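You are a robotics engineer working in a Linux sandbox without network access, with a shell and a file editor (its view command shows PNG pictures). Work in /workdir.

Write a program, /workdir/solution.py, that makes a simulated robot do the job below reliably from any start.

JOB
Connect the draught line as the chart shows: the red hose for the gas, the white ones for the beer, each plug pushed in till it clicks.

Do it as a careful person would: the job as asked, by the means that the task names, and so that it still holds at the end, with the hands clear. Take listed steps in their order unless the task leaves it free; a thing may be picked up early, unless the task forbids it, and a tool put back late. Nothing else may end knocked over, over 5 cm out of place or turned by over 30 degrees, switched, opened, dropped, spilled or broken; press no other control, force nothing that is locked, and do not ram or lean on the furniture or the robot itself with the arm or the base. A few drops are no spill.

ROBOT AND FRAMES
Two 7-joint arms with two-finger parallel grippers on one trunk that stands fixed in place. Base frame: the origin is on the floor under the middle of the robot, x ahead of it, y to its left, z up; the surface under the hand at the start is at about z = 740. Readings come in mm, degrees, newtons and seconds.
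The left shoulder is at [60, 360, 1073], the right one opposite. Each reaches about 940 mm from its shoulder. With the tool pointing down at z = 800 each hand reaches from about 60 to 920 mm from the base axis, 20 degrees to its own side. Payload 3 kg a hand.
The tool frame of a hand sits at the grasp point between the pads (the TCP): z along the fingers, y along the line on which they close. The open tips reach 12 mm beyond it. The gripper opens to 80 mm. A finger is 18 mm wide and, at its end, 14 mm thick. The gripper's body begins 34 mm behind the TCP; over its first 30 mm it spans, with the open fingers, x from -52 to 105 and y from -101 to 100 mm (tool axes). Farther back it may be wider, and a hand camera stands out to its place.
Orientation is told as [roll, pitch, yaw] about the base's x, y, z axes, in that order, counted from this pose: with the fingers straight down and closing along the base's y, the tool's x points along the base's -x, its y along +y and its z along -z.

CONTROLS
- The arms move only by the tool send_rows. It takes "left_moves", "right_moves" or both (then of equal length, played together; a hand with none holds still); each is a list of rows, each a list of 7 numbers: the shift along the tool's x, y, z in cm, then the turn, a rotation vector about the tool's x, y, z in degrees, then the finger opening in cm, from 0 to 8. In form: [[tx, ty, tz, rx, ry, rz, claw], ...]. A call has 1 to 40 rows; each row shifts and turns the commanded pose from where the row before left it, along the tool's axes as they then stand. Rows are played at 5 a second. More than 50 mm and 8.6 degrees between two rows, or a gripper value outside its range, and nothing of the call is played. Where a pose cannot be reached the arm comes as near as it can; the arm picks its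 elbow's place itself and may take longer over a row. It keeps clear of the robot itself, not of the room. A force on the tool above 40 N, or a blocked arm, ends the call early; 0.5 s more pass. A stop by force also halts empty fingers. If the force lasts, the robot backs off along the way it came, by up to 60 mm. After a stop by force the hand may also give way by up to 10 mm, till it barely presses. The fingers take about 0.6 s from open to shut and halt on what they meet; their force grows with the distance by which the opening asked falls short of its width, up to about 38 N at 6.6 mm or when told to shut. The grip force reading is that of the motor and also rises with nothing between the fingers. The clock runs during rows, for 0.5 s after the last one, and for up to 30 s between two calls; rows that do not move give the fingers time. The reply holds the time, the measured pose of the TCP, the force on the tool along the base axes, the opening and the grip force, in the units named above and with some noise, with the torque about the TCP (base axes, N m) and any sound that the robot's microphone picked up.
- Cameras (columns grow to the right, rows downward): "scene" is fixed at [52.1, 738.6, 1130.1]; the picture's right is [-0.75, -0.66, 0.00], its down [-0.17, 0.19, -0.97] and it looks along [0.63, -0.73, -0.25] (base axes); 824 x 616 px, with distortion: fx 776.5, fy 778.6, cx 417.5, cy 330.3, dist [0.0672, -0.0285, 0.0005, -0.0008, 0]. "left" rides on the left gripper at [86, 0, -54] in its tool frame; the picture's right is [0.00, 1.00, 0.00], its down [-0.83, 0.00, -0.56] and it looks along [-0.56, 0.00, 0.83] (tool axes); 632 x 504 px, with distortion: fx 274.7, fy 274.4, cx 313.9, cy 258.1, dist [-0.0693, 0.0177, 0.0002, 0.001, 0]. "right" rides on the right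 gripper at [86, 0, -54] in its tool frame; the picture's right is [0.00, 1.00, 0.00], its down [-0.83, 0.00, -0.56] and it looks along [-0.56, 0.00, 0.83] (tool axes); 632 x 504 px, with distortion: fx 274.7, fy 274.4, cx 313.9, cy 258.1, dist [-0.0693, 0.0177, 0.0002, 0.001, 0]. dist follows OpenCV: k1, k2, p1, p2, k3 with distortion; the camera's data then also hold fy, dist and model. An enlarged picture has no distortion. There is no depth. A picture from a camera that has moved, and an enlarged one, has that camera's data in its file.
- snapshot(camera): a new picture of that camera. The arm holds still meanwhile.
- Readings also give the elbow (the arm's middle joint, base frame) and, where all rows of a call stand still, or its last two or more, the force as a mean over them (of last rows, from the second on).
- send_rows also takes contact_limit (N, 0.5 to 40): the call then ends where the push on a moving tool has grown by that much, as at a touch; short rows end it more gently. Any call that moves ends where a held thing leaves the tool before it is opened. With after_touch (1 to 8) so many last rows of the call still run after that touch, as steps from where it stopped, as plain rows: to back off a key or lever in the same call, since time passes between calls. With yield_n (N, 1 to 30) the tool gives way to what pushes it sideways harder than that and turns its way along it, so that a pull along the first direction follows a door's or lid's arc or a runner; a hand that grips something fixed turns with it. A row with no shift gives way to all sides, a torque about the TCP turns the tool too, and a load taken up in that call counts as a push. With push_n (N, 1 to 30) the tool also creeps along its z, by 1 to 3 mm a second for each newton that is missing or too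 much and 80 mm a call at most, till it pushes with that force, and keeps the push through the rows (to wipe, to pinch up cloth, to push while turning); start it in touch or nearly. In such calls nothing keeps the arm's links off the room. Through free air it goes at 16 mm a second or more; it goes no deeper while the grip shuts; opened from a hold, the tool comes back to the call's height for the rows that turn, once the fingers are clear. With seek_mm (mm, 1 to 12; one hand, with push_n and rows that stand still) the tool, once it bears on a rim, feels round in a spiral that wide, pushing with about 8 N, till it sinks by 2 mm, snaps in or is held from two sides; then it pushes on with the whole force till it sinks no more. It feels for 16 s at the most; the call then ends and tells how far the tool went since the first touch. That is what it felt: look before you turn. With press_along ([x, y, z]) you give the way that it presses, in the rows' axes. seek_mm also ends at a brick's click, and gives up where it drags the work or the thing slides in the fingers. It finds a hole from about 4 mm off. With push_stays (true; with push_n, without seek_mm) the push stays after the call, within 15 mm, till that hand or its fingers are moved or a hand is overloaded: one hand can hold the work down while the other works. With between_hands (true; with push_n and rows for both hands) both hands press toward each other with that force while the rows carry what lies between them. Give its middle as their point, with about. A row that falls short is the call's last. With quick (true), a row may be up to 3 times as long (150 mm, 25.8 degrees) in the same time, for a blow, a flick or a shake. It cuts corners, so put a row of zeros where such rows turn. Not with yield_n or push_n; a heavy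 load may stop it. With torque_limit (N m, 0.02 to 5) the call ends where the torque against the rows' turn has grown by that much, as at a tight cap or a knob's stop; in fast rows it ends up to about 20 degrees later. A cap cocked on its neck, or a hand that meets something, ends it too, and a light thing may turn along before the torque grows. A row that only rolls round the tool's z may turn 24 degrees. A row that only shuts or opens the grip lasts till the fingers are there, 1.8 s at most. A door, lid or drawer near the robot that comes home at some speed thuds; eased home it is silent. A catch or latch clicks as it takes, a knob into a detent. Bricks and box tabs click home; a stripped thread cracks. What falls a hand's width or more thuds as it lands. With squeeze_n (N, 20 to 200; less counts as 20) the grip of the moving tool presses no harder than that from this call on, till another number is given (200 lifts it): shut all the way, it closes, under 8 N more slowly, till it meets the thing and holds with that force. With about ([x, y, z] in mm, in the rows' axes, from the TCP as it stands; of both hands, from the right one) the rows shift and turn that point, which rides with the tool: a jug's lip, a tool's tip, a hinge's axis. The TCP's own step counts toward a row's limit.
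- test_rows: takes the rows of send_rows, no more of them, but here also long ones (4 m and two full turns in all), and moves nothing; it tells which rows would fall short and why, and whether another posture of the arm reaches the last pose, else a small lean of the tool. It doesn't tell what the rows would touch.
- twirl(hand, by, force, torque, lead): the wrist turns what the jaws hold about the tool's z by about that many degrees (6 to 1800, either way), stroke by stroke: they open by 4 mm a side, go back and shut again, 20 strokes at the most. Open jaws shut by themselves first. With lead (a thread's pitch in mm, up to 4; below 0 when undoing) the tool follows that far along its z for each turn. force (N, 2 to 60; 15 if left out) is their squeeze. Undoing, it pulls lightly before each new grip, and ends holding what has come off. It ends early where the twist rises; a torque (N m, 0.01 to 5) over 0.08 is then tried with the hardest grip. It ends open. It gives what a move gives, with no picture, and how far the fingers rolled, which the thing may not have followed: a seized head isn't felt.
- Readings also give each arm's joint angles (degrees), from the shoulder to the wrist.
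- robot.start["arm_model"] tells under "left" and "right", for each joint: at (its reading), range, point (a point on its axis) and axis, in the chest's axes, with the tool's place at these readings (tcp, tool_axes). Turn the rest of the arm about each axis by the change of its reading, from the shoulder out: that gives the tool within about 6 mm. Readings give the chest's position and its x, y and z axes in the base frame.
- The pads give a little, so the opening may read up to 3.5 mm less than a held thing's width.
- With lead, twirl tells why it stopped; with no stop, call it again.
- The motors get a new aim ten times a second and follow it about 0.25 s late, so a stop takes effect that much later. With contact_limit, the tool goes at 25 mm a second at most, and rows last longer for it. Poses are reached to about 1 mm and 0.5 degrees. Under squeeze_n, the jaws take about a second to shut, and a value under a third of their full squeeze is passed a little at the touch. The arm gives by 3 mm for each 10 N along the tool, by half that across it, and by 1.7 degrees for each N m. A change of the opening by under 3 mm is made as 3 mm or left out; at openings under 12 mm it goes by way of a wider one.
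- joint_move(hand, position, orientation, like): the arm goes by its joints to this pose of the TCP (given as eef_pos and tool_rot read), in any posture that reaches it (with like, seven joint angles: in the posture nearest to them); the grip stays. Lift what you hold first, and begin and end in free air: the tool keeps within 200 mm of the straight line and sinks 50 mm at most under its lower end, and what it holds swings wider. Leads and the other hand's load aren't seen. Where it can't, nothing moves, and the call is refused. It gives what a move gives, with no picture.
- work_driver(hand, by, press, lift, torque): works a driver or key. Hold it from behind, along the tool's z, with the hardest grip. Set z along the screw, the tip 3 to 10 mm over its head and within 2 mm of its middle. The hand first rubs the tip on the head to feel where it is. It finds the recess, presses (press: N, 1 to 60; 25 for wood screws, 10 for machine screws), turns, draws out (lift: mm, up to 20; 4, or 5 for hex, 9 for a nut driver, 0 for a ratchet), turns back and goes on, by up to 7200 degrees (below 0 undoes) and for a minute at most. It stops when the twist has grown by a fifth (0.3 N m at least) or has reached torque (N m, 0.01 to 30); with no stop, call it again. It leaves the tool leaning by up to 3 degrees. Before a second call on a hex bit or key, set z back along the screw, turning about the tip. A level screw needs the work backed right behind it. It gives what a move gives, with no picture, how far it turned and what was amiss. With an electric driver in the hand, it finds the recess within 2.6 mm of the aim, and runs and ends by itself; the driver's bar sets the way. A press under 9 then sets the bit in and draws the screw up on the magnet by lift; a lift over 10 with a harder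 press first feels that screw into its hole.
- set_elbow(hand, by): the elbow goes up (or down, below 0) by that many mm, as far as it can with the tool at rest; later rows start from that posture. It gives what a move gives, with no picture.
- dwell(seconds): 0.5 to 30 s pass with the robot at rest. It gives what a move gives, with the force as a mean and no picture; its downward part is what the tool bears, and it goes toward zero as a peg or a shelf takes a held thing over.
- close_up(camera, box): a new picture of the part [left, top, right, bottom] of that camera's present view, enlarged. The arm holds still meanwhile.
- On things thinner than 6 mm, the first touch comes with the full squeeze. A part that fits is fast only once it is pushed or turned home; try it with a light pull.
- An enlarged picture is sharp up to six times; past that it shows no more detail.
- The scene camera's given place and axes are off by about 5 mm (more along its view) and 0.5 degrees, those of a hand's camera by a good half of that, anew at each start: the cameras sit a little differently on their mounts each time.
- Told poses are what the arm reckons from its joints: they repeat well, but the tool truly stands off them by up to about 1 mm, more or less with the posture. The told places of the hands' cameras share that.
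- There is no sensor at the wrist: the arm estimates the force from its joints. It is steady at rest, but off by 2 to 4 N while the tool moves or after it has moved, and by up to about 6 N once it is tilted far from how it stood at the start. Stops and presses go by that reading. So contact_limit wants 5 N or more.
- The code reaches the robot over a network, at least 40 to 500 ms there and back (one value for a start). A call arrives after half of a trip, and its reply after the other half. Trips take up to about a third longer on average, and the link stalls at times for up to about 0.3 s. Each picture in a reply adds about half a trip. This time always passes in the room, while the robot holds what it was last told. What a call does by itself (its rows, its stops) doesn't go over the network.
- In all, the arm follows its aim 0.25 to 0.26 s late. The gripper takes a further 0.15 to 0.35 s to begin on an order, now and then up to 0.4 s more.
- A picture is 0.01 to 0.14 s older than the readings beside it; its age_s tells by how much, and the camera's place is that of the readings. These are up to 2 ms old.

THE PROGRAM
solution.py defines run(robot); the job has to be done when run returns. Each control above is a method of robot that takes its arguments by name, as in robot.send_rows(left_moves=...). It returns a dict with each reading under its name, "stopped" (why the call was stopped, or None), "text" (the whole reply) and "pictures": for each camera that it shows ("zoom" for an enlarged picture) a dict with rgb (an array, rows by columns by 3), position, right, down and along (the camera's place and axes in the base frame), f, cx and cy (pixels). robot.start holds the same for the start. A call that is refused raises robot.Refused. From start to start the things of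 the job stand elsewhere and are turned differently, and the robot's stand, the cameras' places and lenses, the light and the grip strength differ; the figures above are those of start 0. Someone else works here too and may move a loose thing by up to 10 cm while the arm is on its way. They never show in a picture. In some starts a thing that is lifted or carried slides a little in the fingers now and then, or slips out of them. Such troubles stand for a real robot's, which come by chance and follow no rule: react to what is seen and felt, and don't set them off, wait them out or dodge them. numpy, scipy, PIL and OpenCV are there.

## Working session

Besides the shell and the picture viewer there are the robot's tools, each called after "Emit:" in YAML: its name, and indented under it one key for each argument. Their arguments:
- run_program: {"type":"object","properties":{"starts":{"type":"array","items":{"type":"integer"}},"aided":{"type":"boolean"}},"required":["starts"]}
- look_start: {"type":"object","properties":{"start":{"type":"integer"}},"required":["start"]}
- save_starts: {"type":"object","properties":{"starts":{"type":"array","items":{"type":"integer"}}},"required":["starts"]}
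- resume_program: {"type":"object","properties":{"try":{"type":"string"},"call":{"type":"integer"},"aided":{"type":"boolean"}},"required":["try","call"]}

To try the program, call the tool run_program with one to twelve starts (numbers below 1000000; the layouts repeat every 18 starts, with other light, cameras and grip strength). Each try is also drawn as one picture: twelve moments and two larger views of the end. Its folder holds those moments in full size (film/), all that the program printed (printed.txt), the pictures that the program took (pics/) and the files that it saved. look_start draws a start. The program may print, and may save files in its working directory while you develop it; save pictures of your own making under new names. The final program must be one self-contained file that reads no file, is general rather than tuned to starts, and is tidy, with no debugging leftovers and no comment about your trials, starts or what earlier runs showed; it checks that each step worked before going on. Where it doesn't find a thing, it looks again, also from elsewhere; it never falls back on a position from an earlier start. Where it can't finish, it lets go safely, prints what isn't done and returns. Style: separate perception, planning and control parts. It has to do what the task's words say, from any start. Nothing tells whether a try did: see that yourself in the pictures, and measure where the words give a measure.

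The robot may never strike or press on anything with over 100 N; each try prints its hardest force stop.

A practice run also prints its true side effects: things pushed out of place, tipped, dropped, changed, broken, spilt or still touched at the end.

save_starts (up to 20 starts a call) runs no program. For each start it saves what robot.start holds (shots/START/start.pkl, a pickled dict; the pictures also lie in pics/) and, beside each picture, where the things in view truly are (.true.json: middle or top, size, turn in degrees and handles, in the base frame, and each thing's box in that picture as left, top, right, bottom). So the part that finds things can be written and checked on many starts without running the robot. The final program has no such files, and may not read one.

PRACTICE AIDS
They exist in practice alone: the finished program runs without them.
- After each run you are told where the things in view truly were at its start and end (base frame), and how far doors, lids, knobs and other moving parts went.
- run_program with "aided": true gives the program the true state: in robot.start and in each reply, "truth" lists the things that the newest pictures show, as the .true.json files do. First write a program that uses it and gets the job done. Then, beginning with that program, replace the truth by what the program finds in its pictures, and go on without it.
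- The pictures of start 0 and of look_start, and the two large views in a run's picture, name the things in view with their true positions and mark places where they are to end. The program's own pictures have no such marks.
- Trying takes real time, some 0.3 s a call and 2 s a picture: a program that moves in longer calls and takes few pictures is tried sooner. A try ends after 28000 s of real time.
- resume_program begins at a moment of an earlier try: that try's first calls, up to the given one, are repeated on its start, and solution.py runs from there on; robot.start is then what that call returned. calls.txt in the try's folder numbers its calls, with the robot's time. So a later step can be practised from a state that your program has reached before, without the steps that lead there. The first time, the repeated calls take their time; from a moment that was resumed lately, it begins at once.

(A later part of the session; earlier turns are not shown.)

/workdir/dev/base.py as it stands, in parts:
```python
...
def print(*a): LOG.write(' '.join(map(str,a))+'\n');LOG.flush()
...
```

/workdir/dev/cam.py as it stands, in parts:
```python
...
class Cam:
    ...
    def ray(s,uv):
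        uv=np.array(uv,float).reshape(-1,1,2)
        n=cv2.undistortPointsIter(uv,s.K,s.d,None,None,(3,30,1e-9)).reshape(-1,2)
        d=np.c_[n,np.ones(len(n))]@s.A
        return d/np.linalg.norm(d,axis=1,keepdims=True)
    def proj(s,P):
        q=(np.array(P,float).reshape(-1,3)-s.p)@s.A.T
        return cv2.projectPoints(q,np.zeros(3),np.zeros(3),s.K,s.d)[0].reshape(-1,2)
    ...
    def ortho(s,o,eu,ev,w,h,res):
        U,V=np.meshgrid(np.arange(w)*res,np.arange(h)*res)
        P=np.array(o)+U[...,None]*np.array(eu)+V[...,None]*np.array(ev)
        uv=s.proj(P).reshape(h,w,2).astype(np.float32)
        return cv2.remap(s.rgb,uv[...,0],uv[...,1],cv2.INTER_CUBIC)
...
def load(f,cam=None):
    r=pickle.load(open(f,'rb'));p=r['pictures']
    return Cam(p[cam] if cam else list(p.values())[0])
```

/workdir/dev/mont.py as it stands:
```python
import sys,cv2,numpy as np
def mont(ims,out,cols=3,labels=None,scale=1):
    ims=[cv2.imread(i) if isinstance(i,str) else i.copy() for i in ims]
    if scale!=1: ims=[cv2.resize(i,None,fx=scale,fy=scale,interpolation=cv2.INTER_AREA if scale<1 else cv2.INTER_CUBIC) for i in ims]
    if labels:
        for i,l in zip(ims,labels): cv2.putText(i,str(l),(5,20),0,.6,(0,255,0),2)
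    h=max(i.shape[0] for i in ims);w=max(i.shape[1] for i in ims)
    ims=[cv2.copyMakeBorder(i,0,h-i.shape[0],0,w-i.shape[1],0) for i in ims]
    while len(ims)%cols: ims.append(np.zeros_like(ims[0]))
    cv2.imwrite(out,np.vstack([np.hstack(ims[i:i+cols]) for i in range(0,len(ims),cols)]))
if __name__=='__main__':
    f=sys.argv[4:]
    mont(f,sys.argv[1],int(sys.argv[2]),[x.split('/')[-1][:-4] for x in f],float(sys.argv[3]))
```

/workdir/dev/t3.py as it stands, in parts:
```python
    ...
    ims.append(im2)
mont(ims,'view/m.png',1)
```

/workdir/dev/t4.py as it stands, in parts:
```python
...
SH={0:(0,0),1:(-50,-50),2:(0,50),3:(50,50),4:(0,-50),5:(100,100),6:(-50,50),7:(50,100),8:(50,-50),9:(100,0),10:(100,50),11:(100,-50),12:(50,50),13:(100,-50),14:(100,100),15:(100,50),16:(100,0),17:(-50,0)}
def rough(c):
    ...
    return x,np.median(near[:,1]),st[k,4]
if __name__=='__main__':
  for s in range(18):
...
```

```bash
cd /workdir; cat > dev/t5.py <<'EOF'
import sys,glob;sys.path.insert(0,'dev')
from cam import *
from mont import mont
from t4 import SH,rough
from scipy.optimize import least_squares
from scipy.spatial.transform import Rotation as Rot
from scipy import ndimage as ndi
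np.set_printoptions(precision=1,suppress=True,linewidth=200)
RES=.5
def template():
    r=np.hypot(*np.mgrid[-29:30,-29:30])*RES
    t=np.clip((r-7.6)/RES+.5,0,1)*np.clip((11-r)/RES+.5,0,1)
    return cv2.GaussianBlur(t.astype(np.float32),(0,0),1.3)
T=template()
def rings(c,fx,y0,y1):
    w=int((y1-y0)/RES)
    im=c.ortho([fx,y0,835],[0,1,0],[0,0,-1],w,170,RES)
    g=im.min(2).astype(np.float32)
    s=cv2.matchTemplate(g,T,cv2.TM_CCOEFF_NORMED)
    out=[]
    for v,u in zip(*np.nonzero((s==ndi.maximum_filter(s,41))&(s>.45))):
        if not(0<v<s.shape[0]-1 and 0<u<s.shape[1]-1): continue
        du=(s[v,u+1]-s[v,u-1])/2/(2*s[v,u]-s[v,u+1]-s[v,u-1]);dv=(s[v+1,u]-s[v-1,u])/2/(2*s[v,u]-s[v+1,u]-s[v-1,u])
        P=np.array([fx,y0+(u+du+29)*RES,835-(v+dv+29)*RES])
        out.append((P,s[v,u]))
    return out,im
if __name__=='__main__':
  for f in sorted(glob.glob('runs/008*/data.pkl')):
    st=int(f.split('start')[1].split('/')[0]);dx,dy=SH[st]
    D=pickle.load(open(f,'rb'));V=D['views']
    fx,fy,_=rough(Cam(V[0]['pic']))
    obs=[];ims=[]
    for v in V:
        if v['tag']!='cal':continue
        c=Cam(v['pic']);o,im=rings(c,fx,fy-250,fy+600);ims.append(im[:,:,::-1])
        if st==11: print([(int(P[1]-dy),int(P[2]),round(float(s),2)) for P,s in o])
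        for P,s in o:
            if s>.62: obs.append((v,c,P,c.proj(P)[0]))
    Y=np.array([300,200,150,37,-27,-126,-174,-270])+dy
    obs=[(v,c,int(np.argmin(abs(Y-P[1]))),uv) for v,c,P,uv in obs if abs(Y-P[1]).min()<18]
    rays=np.array([c.ray(uv)[0] for v,c,k,uv in obs]);ks=np.array([o[2] for o in obs]);Rs=np.array([o[0]['R'] for o in obs]);ps=np.array([o[1].p for o in obs]);sd=np.array([o[0]['side']=='right' for o in obs]).astype(int)
    def res(x):
        S=x[:24].reshape(8,3);m=x[24:].reshape(2,6)
        p=ps+np.einsum('nij,nj->ni',Rs,m[sd,:3]);w=np.einsum('nij,nj->ni',Rs,np.radians(m[sd,3:]))
        d=rays+np.cross(w,rays)
        return np.r_[np.cross(S[ks]-p,d).ravel()/.4,(m/[2,2,2,.25,.25,.25]).ravel()]
    x0=np.r_[np.c_[np.full(8,fx),Y,np.full(8,792)].ravel(),np.zeros(12)]
    r=least_squares(res,x0,loss='soft_l1')
    S=r.x[:24].reshape(8,3)-[dx,dy,0]
    print(st,len(obs),np.bincount(ks),'rms',np.sqrt((res(r.x)[:-12]**2).mean()*1.5).round(2)*.4,'\n',S[:,0],S[:,1],S[:,2],'\n',np.array2string(r.x[24:].reshape(2,6),precision=2).replace('\n',''))
    if st==11: mont(ims[::2],'view/m.png',1)
EOF
python3 dev/t5.py
```

```text
10 74 [ 8  9  9 11 11  9  9  8] rms 0.18400000000000002 
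 [688.2 688.3 688.4 688.6 688.8 689.  689.2 689.6] [ 299.8  198.7  150.8   37.2  -26.6 -125.3 -173.1 -268.9] [793.2 793.2 793.2 793.3 793.1 793.  792.8 792.6] 
 [[-3.84  0.57  1.07  0.13  0.01  0.07] [ 1.3  -2.63 -1.64 -0.09 -0.4  -0.18]]
[]
[]
[]
[]
[]
[]
[]
[]
[]
[]
[]
[]Traceback (most recent call last):
  File "/workdir/dev/t5.py", line 48, in <module>
    r=least_squares(res,x0,loss='soft_l1')
    return func(*args, **kwargs)
    vector_fun = VectorFunction(
        fun_wrapped,
    ...<6 lines>...
        workers=workers
    )
    self._update_fun()
    ~~~~~~~~~~~~~~~~^^
    self.f = self.fun_wrapped(xp_copy(self.x))
             ~~~~~~~~~~~~~~~~^^^^^^^^^^^^^^^^^
    return np.atleast_1d(self.fun(x))
                         ~~~~~~~~^^^
    return self.f(x, *self.args, **self.kwargs)
           ~~~~~~^^^^^^^^^^^^^^^^^^^^^^^^^^^^^^
  File "/workdir/dev/t5.py", line 44, in res
    p=ps+np.einsum('nij,nj->ni',Rs,m[sd,:3]);w=np.einsum('nij,nj->ni',Rs,np.radians(m[sd,3:]))
         ~~~~~~~~~^^^^^^^^^^^^^^^^^^^^^^^^^^
    return c_einsum(*operands, **kwargs)
ValueError: einstein sum subscripts string contains too many subscripts for operand 0
```

```bash
cd /workdir; head -3 runs/008_start11/log.txt | cut -c1-200; python3 -c "
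import sys;sys.path.insert(0,'dev')
from t5 import *
D=pickle.load(open('runs/008_start11/data.pkl','rb'));V=D['views']
c=Cam(V[0]['pic']);print(rough(c))
ims=[c.rgb[:,:,::-1]]+[V[i]['pic']['rgb'][:,:,::-1] for i in (1,7)]
mont(ims,'view/m.png',3)
"
```

```text
left [ 380.2  449.4 1099.3] [-0.2, -0.1, -0.1] J [-1, -41, -12, 151, -8, 69, -7] F [-1.1, -0.1, 1.1] w 79.9 t 2.3 []
right [ 450.2 -150.1 1079.6] [-0.1, 0.0, -0.1] J [12, -19, 15, 137, 5, 61, 24] F [-0.6, -2.2, 0.1] w 79.9 t 4.2 []
798.6441930597293 -197.95911407592786
(np.float64(830.2510050366394), np.float64(-207.58530665294717), np.int32(3465))
```

View /workdir/view/m.png

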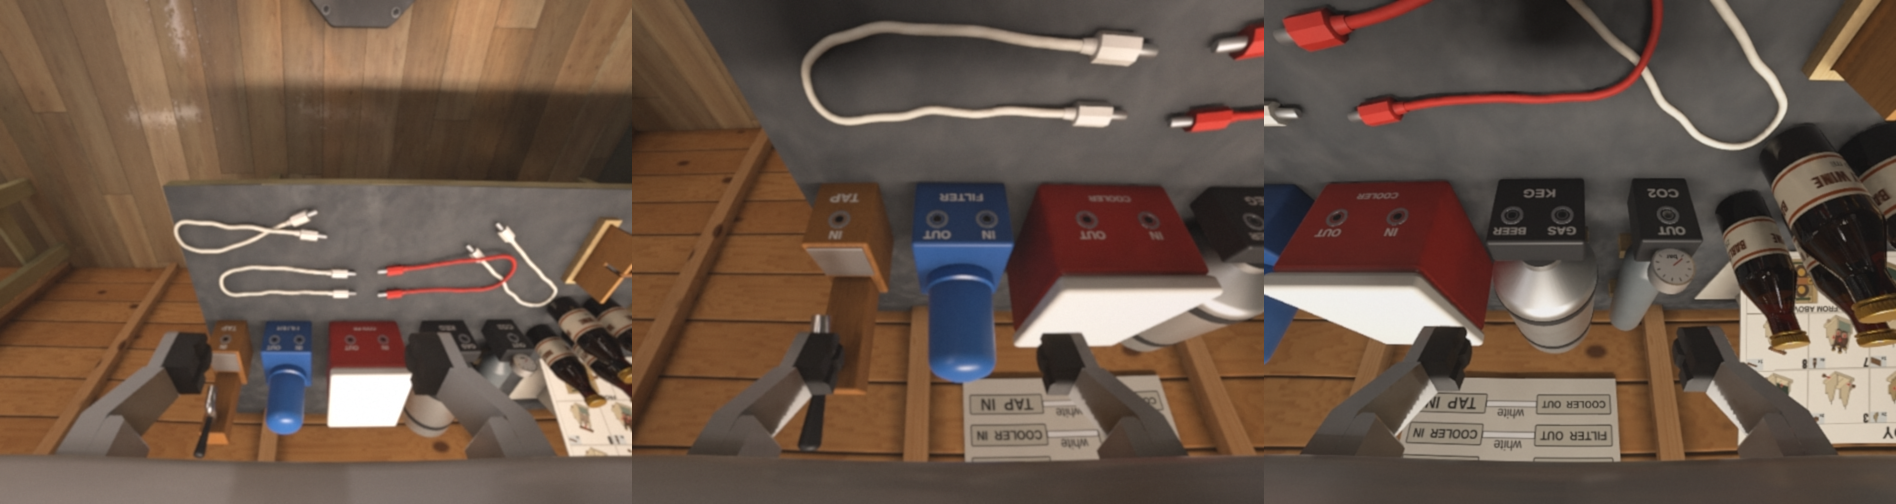

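```bash
cd /workdir; python3 -c "
import sys,glob;sys.path.insert(0,'dev')
from cam import *
from scipy.spatial.transform import Rotation as Rot
np.set_printoptions(precision=2,suppress=True)
for s in range(18):
    d=pickle.load(open(f'shots/{s}/start.pkl','rb'));o=[]
    for side in ('left','right'):
        R=Rot.from_euler('xyz',d[side+'_tool_rot'],degrees=True).as_matrix()@np.diag([-1.,1,-1]);p=d['pictures'][side]
        a=R.T@p['along']
        o+=[(R.T@(p['position']-np.array(d[side+'_eef_pos']))).round(0),round(np.degrees(np.arctan2(-a[0],a[2])),1),p['cy']]
    print(s,*o)
"
python3 - <<'EOF'
s=open('/workdir/dev/t5.py').read()
s=s.replace("    obs=[];ims=[]\n","""    obs=[];ims=[]
    c=Cam(V[1]['pic']);sc={x:sum(sorted(s for P,s in rings(c,x,fy-250,fy+300)[0])[-4:]) for x in np.arange(fx-60,fx+41,8)};print(int(fx-dx),end=' ');fx=max(sc,key=sc.get);print(int(fx-dx),end=' ')
""").replace("835","845").replace("w,170","w,210")
open('/workdir/dev/t5.py','w').write(s)
EOF
python3 dev/t5.py
```

```text
0 [ 85.  -2. -55.] 34.3 258.1 [ 86.  -1. -55.] 34.3 258.1
1 [ 84.  -0. -55.] 34.2 258.1 [ 86.  -0. -55.] 34.2 258.1
2 [ 88.  -1. -55.] 34.3 258.1 [ 87.   0. -55.] 34.3 258.1
3 [ 85.  -1. -55.] 34.2 258.1 [ 86.  -0. -55.] 34.2 258.1
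4 [ 85.   0. -55.] 34.3 258.1 [ 86.  -0. -55.] 34.3 258.1
5 [ 87.  -2. -55.] 34.2 258.1 [ 87.  -0. -55.] 34.2 258.1
6 [ 86.  -1. -55.] 34.1 258.1 [ 87.  -0. -55.] 34.2 258.1
7 [ 85.   1. -55.] 34.2 258.1 [ 86.   0. -55.] 34.2 258.1
8 [ 86.   2. -55.] 34.2 258.1 [ 86.   0. -55.] 34.3 258.1
9 [ 85.   1. -55.] 34.2 258.1 [ 86.  -0. -55.] 34.2 258.1
10 [ 88.  -1. -55.] 34.2 258.1 [ 87.   0. -55.] 34.3 258.1
11 [ 86.  -2. -55.] 34.2 258.1 [ 86.  -0. -55.] 34.2 258.1
12 [ 86.  -2. -55.] 34.2 258.1 [ 86.  -0. -55.] 34.2 258.1
13 [ 87.   1. -55.] 34.2 258.1 [ 86.   0. -55.] 34.2 258.1
14 [ 85.   0. -55.] 34.2 258.1 [ 86.  -0. -55.] 34.3 258.1
15 [ 85.  -1. -55.] 34.2 258.1 [ 86.  -0. -55.] 34.2 258.1
16 [ 88.  -0. -55.] 34.2 258.1 [ 87.   0. -55.] 34.2 258.1
17 [ 85.   2. -55.] 34.2 258.1 [ 86.   0. -55.] 34.2 258.1
693 697 10 62 [ 6  7  7 11 11  7  7  6] rms 0.168 
 [687.6 688.5 688.5 688.8 688.9 689.1 689.2 689.6] [ 299.6  198.8  150.8   37.   -26.8 -125.4 -173.2 -269.2] [793.8 793.1 793.2 793.  793.  792.9 792.8 792.5] 
 [[-3.77  0.49  0.89  0.1   0.02  0.05] [ 1.03 -1.94 -1.73  0.05 -0.32 -0.09]]
730 702 [(41, 782, 0.83), (-127, 782, 0.86), (-24, 782, 0.86), (159, 782, 0.65), (-276, 782, 0.86), (-177, 782, 0.86)]
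[(-27, 778, 0.88), (-132, 778, 0.85), (-285, 777, 0.81), (-183, 778, 0.84)]
[(36, 783, 0.9), (154, 784, 0.9), (204, 783, 0.87), (-281, 783, 0.85), (-182, 783, 0.84), (-132, 783, 0.87), (-29, 783, 0.87)]
[(-273, 780, 0.89), (-173, 780, 0.84), (-122, 780, 0.85), (46, 780, 0.78), (-19, 780, 0.77), (165, 779, 0.67), (215, 780, 0.59), (320, 779, 0.56)]
[(-277, 776, 0.87), (-176, 776, 0.82), (44, 776, 0.8), (-126, 776, 0.85), (-22, 776, 0.81), (164, 776, 0.76), (215, 776, 0.66), (322, 776, 0.65)]
[(37, 779, 0.84), (-29, 779, 0.83), (-285, 778, 0.77), (-184, 778, 0.81), (-133, 778, 0.84)]
[(-46, 777, 0.85), (21, 776, 0.86), (142, 777, 0.89), (194, 776, 0.88), (301, 776, 0.85)]
[(25, 776, 0.88), (147, 776, 0.86), (198, 775, 0.87), (307, 775, 0.83)]
[(-193, 778, 0.87), (-142, 778, 0.89), (-37, 778, 0.88), (30, 779, 0.86), (151, 778, 0.88), (202, 778, 0.89), (310, 778, 0.9)]
[(303, 771, 0.82), (141, 771, 0.83), (193, 771, 0.81), (16, 771, 0.79), (-162, 770, 0.69), (-54, 770, 0.74), (-319, 769, 0.54), (-214, 769, 0.64)]
[(305, 772, 0.83), (-315, 772, 0.68), (-50, 772, 0.77), (19, 772, 0.82), (143, 772, 0.85), (195, 772, 0.83), (-210, 772, 0.75), (-158, 772, 0.79)]
[(-40, 771, 0.85), (29, 771, 0.85), (152, 770, 0.81), (205, 769, 0.81), (315, 769, 0.77)]
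11 63 [ 6  8 10 10  8  7  8  6] rms 1.756 
 [690.5 689.9 689.9 689.4 689.2 688.9 707.3 689.3] [ 298.9  197.9  149.9   35.7  -28.2 -126.5 -178.1 -269.8] [792.2 792.9 793.  793.6 793.5 793.8 773.5 793.2] 
 [[-0.28  4.88 -2.81  0.45 -0.57  0.22] [ 3.25  1.9  -4.62 -0.08 -0.23 -0.03]]
704 700 14 69 [ 6  8  8 11 11  9  9  7] rms 0.288 
 [693.6 691.9 691.9 691.3 691.2 691.  690.6 690.1] [ 300.8  199.3  151.3   37.2  -26.9 -126.  -174.  -269.8] [791.1 792.3 792.4 792.7 792.6 792.9 793.  793.5] 
 [[ 0.87  1.83 -0.34  0.26  0.05  0.38] [ 1.47 -0.75 -0.87  0.2   0.01  0.04]]
698 702 17 63 [ 6  7  7 10 11  8  8  6] rms 0.18000000000000002 
 [690.9 690.6 690.6 690.2 690.2 690.2 690.2 689.7] [ 301.4  200.2  152.1   38.   -26.3 -125.5 -173.6 -269.7] [792.7 792.8 792.9 792.8 792.7 792.6 792.5 792.9] 
 [[ 4.34  1.26 -0.97  0.07  0.04  0.11] [ 1.18 -3.55 -1.08  0.18 -0.29 -0.36]]
692 688 6 72 [ 8  9  9 11 11  9  8  7] rms 0.22400000000000003 
 [691.4 690.7 690.5 690.2 689.9 689.8 689.4 689.4] [ 299.4  198.1  150.2   36.3  -27.7 -126.4 -174.3 -270.3] [791.5 791.8 792.  792.3 792.3 792.2 792.3 792.4] 
 [[ 2.38  2.03 -0.58  0.23 -0.04  0.25] [-2.75  3.46  2.42  0.02 -0.38  0.13]]
699 703 7 61 [ 6  7  7 11 10  7  7  6] rms 0.136 
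 [691.5 691.3 691.  690.7 690.5 690.4 690.3 690. ] [ 301.8  200.2  152.    37.5  -26.6 -125.7 -173.8 -269.7] [792.5 792.5 792.7 792.7 792.7 792.9 792.8 793. ] 
 [[ 2.14 -0.2   2.43  0.14 -0.32 -0.12] [ 3.08  1.4  -1.6  -0.14 -0.3   0.16]]
```

```bash
cd /workdir; cat > dev/t6.py <<'EOF'
import sys,glob;sys.path.insert(0,'dev')
from cam import *
from mont import mont
from t4 import SH
np.set_printoptions(precision=2,suppress=True,linewidth=200)
ims=[]
for f in sorted(glob.glob('runs/008*/data.pkl')):
    st=int(f.split('start')[1].split('/')[0]);dx,dy=SH[st]
    V=pickle.load(open(f,'rb'))['views']
    m=np.array([v['R'].T@(v['pic']['position']-v['p']) for v in V if v['side']=='left']);print(st,m.mean(0),m.std(0),[round(v['pic']['f']) for v in V if v['tag']=='tile'])
    T=[Cam(v['pic']).ortho([340+dx,-380+dy,745],[0,1,0],[1,0,0],800,370,1) for v in V if v['tag']=='tile']
    ims.append(np.maximum(*T)[:,:,::-1])
mont(ims,'view/m.png',2)
EOF
python3 dev/t6.py
```

```text
10 [ 86.97  -1.23 -55.17] [1.12 0.54 0.47] [534, 533]
11 [ 85.68  -0.78 -54.58] [0.55 0.66 0.26] [533, 528]
14 [ 84.69   0.64 -54.73] [0.78 0.66 0.63] [533, 531]
17 [ 85.53   1.55 -54.63] [1.13 0.35 0.65] [534, 535]
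6 [ 85.82  -0.79 -54.52] [0.46 0.57 0.25] [534, 531]
7 [ 85.4    0.97 -54.75] [0.72 0.28 0.42] [529, 531]
```

View /workdir/view/m.png

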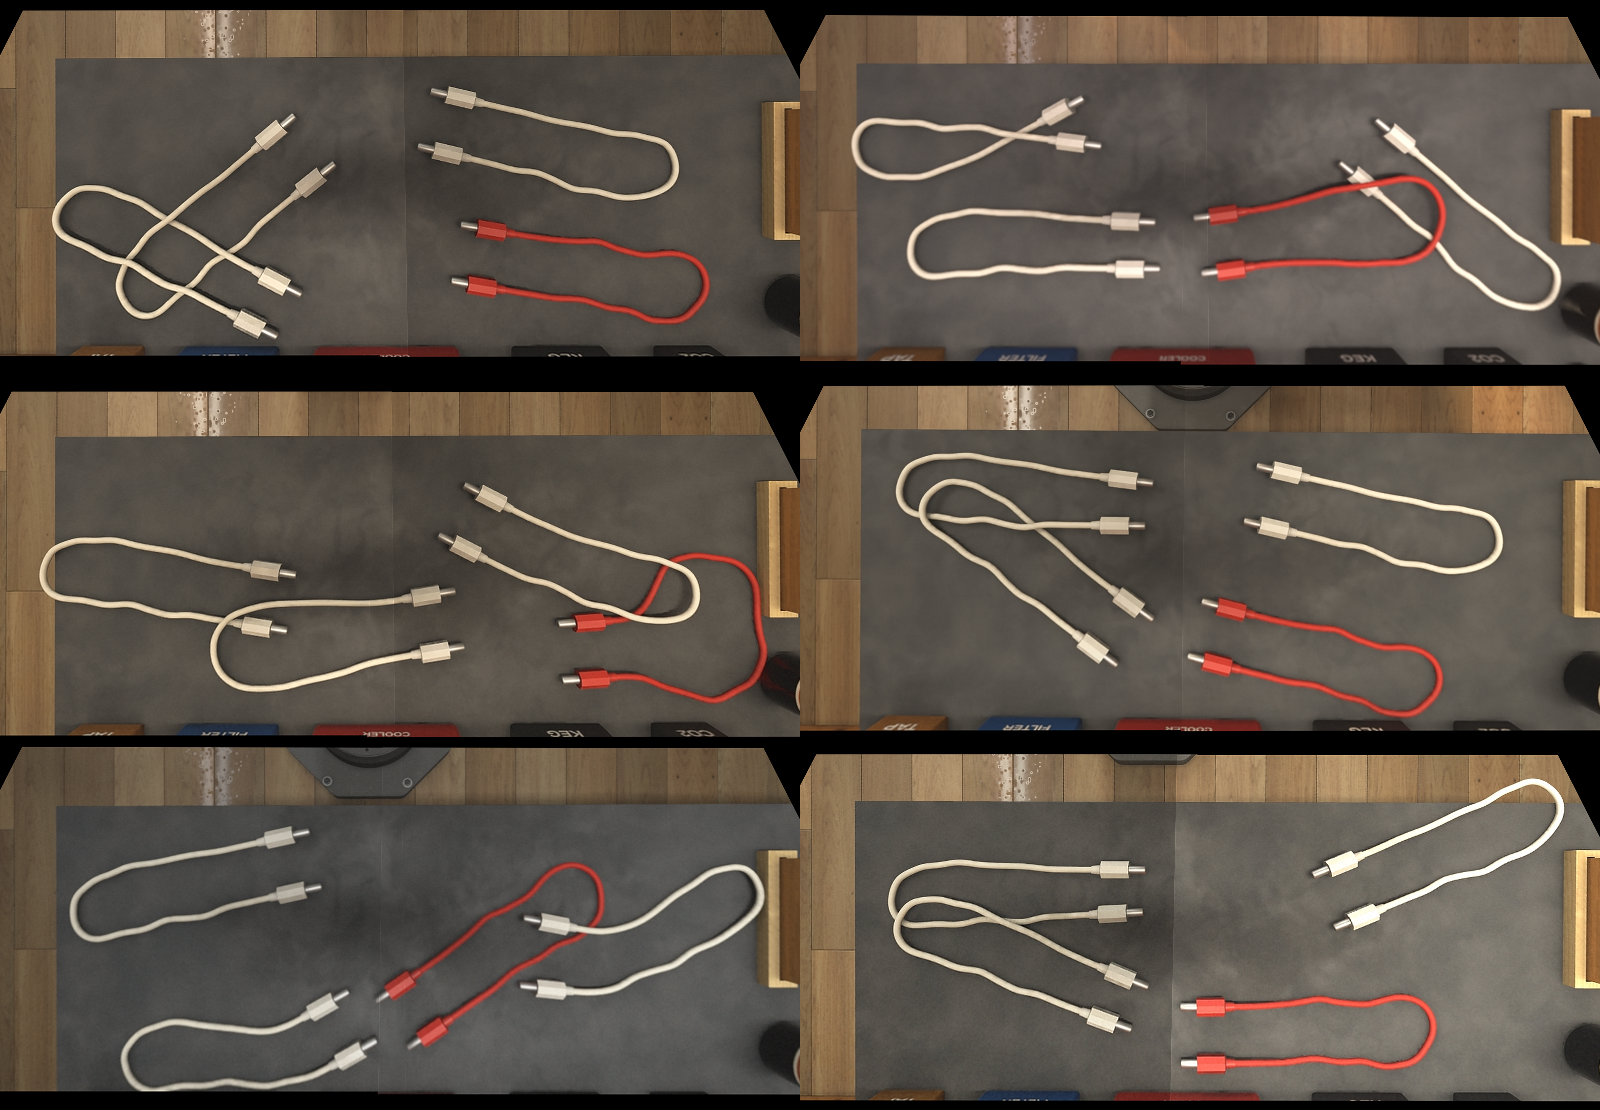

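```bash
cd /workdir; cat > dev/t7.py <<'EOF'
import sys,glob;sys.path.insert(0,'dev')
from t5 import *
np.set_printoptions(precision=2,suppress=True,linewidth=200)
for f in sorted(glob.glob('runs/008*/data.pkl')):
    st=int(f.split('start')[1].split('/')[0]);dx,dy=SH[st]
    D=pickle.load(open(f,'rb'));V=D['views'];fx=690+dx;fy=dy-150
    for side in ('left','right'):
      W=[v for v in V if v['tag']=='cal' and v['side']==side]
      m=np.array([v['R'].T@(v['pic']['position']-v['p']) for v in V if v['side']==side])
      mr=np.array([np.degrees(Rot.from_matrix(Cam(v['pic']).A@v['R']@(Cam(W[0]['pic']).A@W[0]['R']).T).as_rotvec()) for v in V if v['side']==side])
      print(st,side,m.std(0),mr.std(0))
      obs=[]
      for v in W:
        c=Cam(v['pic']);o,im=rings(c,fx,fy-250,fy+600)
        obs+=[(v,c,P,c.proj(P)[0]) for P,s in o if s>.72]
      Y=np.array([300,199,151,37,-27,-126,-174,-270])+dy
      obs=[(v,c,int(np.argmin(abs(Y-P[1]))),uv) for v,c,P,uv in obs if abs(Y-P[1]).min()<18]
      ks=np.array([o[2] for o in obs]);Rs=np.array([o[0]['R'] for o in obs])
      for mode in (0,1):
        rays=np.array([c.ray(uv)[0] for v,c,k,uv in obs]);ps=np.array([o[1].p for o in obs])
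        if mode: ps=np.array([o[0]['p']+o[0]['R']@m.mean(0) for o in obs])
        def sock(x): return np.c_[x[0]+x[1]*(x[3:11]-fy)/1e3,x[3:11],np.full(8,x[2])]
        def res(x):
            S=sock(x);m=x[11:]
            p=ps+Rs@m[:3];d=rays+np.cross(Rs@np.radians(m[3:]),rays)
            return np.r_[np.cross(S[ks]-p,d).ravel()/.4,m/[2.5,2.5,2.5,.3,.3,.3],x[1]/5,(x[3:11]-Y)/100]
        r=least_squares(res,np.r_[fx,0,792,Y,np.zeros(6)],loss='soft_l1');S=sock(r.x)-[dx,dy,0]
        k=[1,3] if side=='left' else [4,6]
        print('   ',mode,'rms %.2f'%(np.sqrt((res(r.x)[:-15]**2).mean()*1.5)*.4),(S-np.c_[np.full(8,690),Y-dy,np.full(8,792.5)])[k].ravel(),r.x[11:])
EOF
python3 dev/t7.py
```

```text
10 left [1.12 0.54 0.47] [0.07 0.05 0.05]
    0 rms 0.09 [-1.71 -0.51  0.69 -1.45 -0.67  0.69] [-3.5   1.18  0.45  0.32 -0.01  0.14]
    1 rms 0.17 [0.06 0.64 0.61 0.31 0.87 0.61] [-5.23  2.39  1.35  0.29  0.05  0.13]
10 right [0.29 0.36 0.31] [0.06 0.04 0.07]
    0 rms 0.13 [-0.82  0.97 -0.3  -0.65  1.18 -0.3 ] [ 1.71 -1.78 -1.36  0.   -0.45 -0.13]
    1 rms 0.14 [-0.94  1.01 -1.65 -0.47  1.54 -1.65] [ 1.42 -1.25  0.12  0.09 -0.3  -0.16]
11 left [0.55 0.66 0.26] [0.05 0.08 0.08]
    0 rms 0.13 [-0.   -0.77  0.42  0.23 -0.82  0.42] [-1.48  2.75 -3.29 -0.03 -0.36 -0.03]
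    1 rms 0.14 [ 0.06  0.04 -1.06 -0.08 -0.24 -1.06] [-0.56  2.92 -2.53 -0.11 -0.34  0.04]
11 right [0.32 0.37 0.24] [0.05 0.07 0.08]
    0 rms 0.11 [-0.31 -0.36  0.3  -0.5  -0.18  0.3 ] [ 3.42  2.38 -5.35 -0.04 -0.2  -0.02]
    1 rms 0.22 [-0.62  0.06  0.63  0.09  0.75  0.63] [ 2.39  3.08 -4.87  0.06 -0.15 -0.25]
14 left [0.78 0.66 0.63] [0.08 0.04 0.04]
    0 rms 0.21 [ 2.86  0.6  -0.5   3.04  0.35 -0.5 ] [ 0.01  0.54 -0.2   0.01  0.06  0.11]
    1 rms 0.24 [ 1.45  0.29 -0.89  1.39  0.19 -0.89] [1.17 0.29 0.47 0.03 0.02 0.19]
14 right [0.3  0.28 0.17] [0.05 0.07 0.07]
    0 rms 0.13 [-0.41 -0.08  0.41 -0.36  0.19  0.41] [ 1.77 -1.42 -1.23  0.07  0.14 -0.08]
    1 rms 0.15 [ 0.24  0.39 -1.    0.37  0.01 -1.  ] [ 2.   -1.23 -0.71  0.11  0.14 -0.09]
17 left [1.13 0.35 0.65] [0.07 0.03 0.1 ]
    0 rms 0.12 [ 0.44  1.55 -0.27 -0.13  1.7  -0.27] [ 4.34  1.06 -0.47 -0.06  0.06  0.1 ]
    1 rms 0.25 [-0.85  0.12 -0.75 -1.22  1.02 -0.75] [ 4.6  -0.21  1.   -0.08  0.03  0.05]
17 right [0.49 0.23 0.38] [0.03 0.06 0.05]
    0 rms 0.14 [ 0.01  0.3   0.72 -0.05  0.31  0.72] [ 0.5  -3.74 -1.46  0.19 -0.22 -0.38]
    1 rms 0.21 [ 0.84 -0.44 -0.88  0.58 -0.54 -0.88] [ 0.04 -4.01  0.18  0.24 -0.17 -0.29]
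6 left [0.46 0.57 0.25] [0.06 0.05 0.06]
    0 rms 0.21 [ 1.05 -0.87 -1.33  0.85 -0.87 -1.33] [ 2.6   0.61  0.07 -0.03 -0.07  0.11]
    1 rms 0.22 [ 1.31 -0.28 -1.89  0.93 -0.79 -1.89] [ 3.12  1.82 -0.04  0.13 -0.07  0.23]
6 right [0.28 0.23 0.23] [0.08 0.03 0.05]
    0 rms 0.12 [-0.26 -0.32  0.35 -0.65 -0.2   0.35] [-2.64  2.56  1.64 -0.19 -0.37  0.05]
    1 rms 0.17 [-0.04  0.39 -0.34  0.04  0.11 -0.34] [-2.82  2.47  1.74 -0.22 -0.33 -0.1 ]
7 left [0.72 0.28 0.42] [0.05 0.04 0.06]
    0 rms 0.08 [1.16 1.35 0.34 1.   0.96 0.34] [ 1.93 -0.43  2.5   0.06 -0.38 -0.2 ]
    1 rms 0.10 [ 0.11  0.34 -0.38 -0.29  0.06 -0.38] [ 2.59 -1.09  3.16  0.1  -0.32 -0.12]
7 right [0.23 0.21 0.21] [0.04 0.06 0.03]
    0 rms 0.13 [-0.08  0.21 -0.26 -0.09  0.21 -0.26] [ 3.74  1.17 -1.25 -0.16 -0.36  0.12]
    1 rms 0.14 [-0.66  0.18 -0.59 -0.22  0.64 -0.59] [ 3.94  1.1  -0.21 -0.17 -0.43 -0.04]/workdir/dev/cam.py:23: RuntimeWarning: overflow encountered in cast
  uv=s.proj(P).reshape(h,w,2).astype(np.float32)
```

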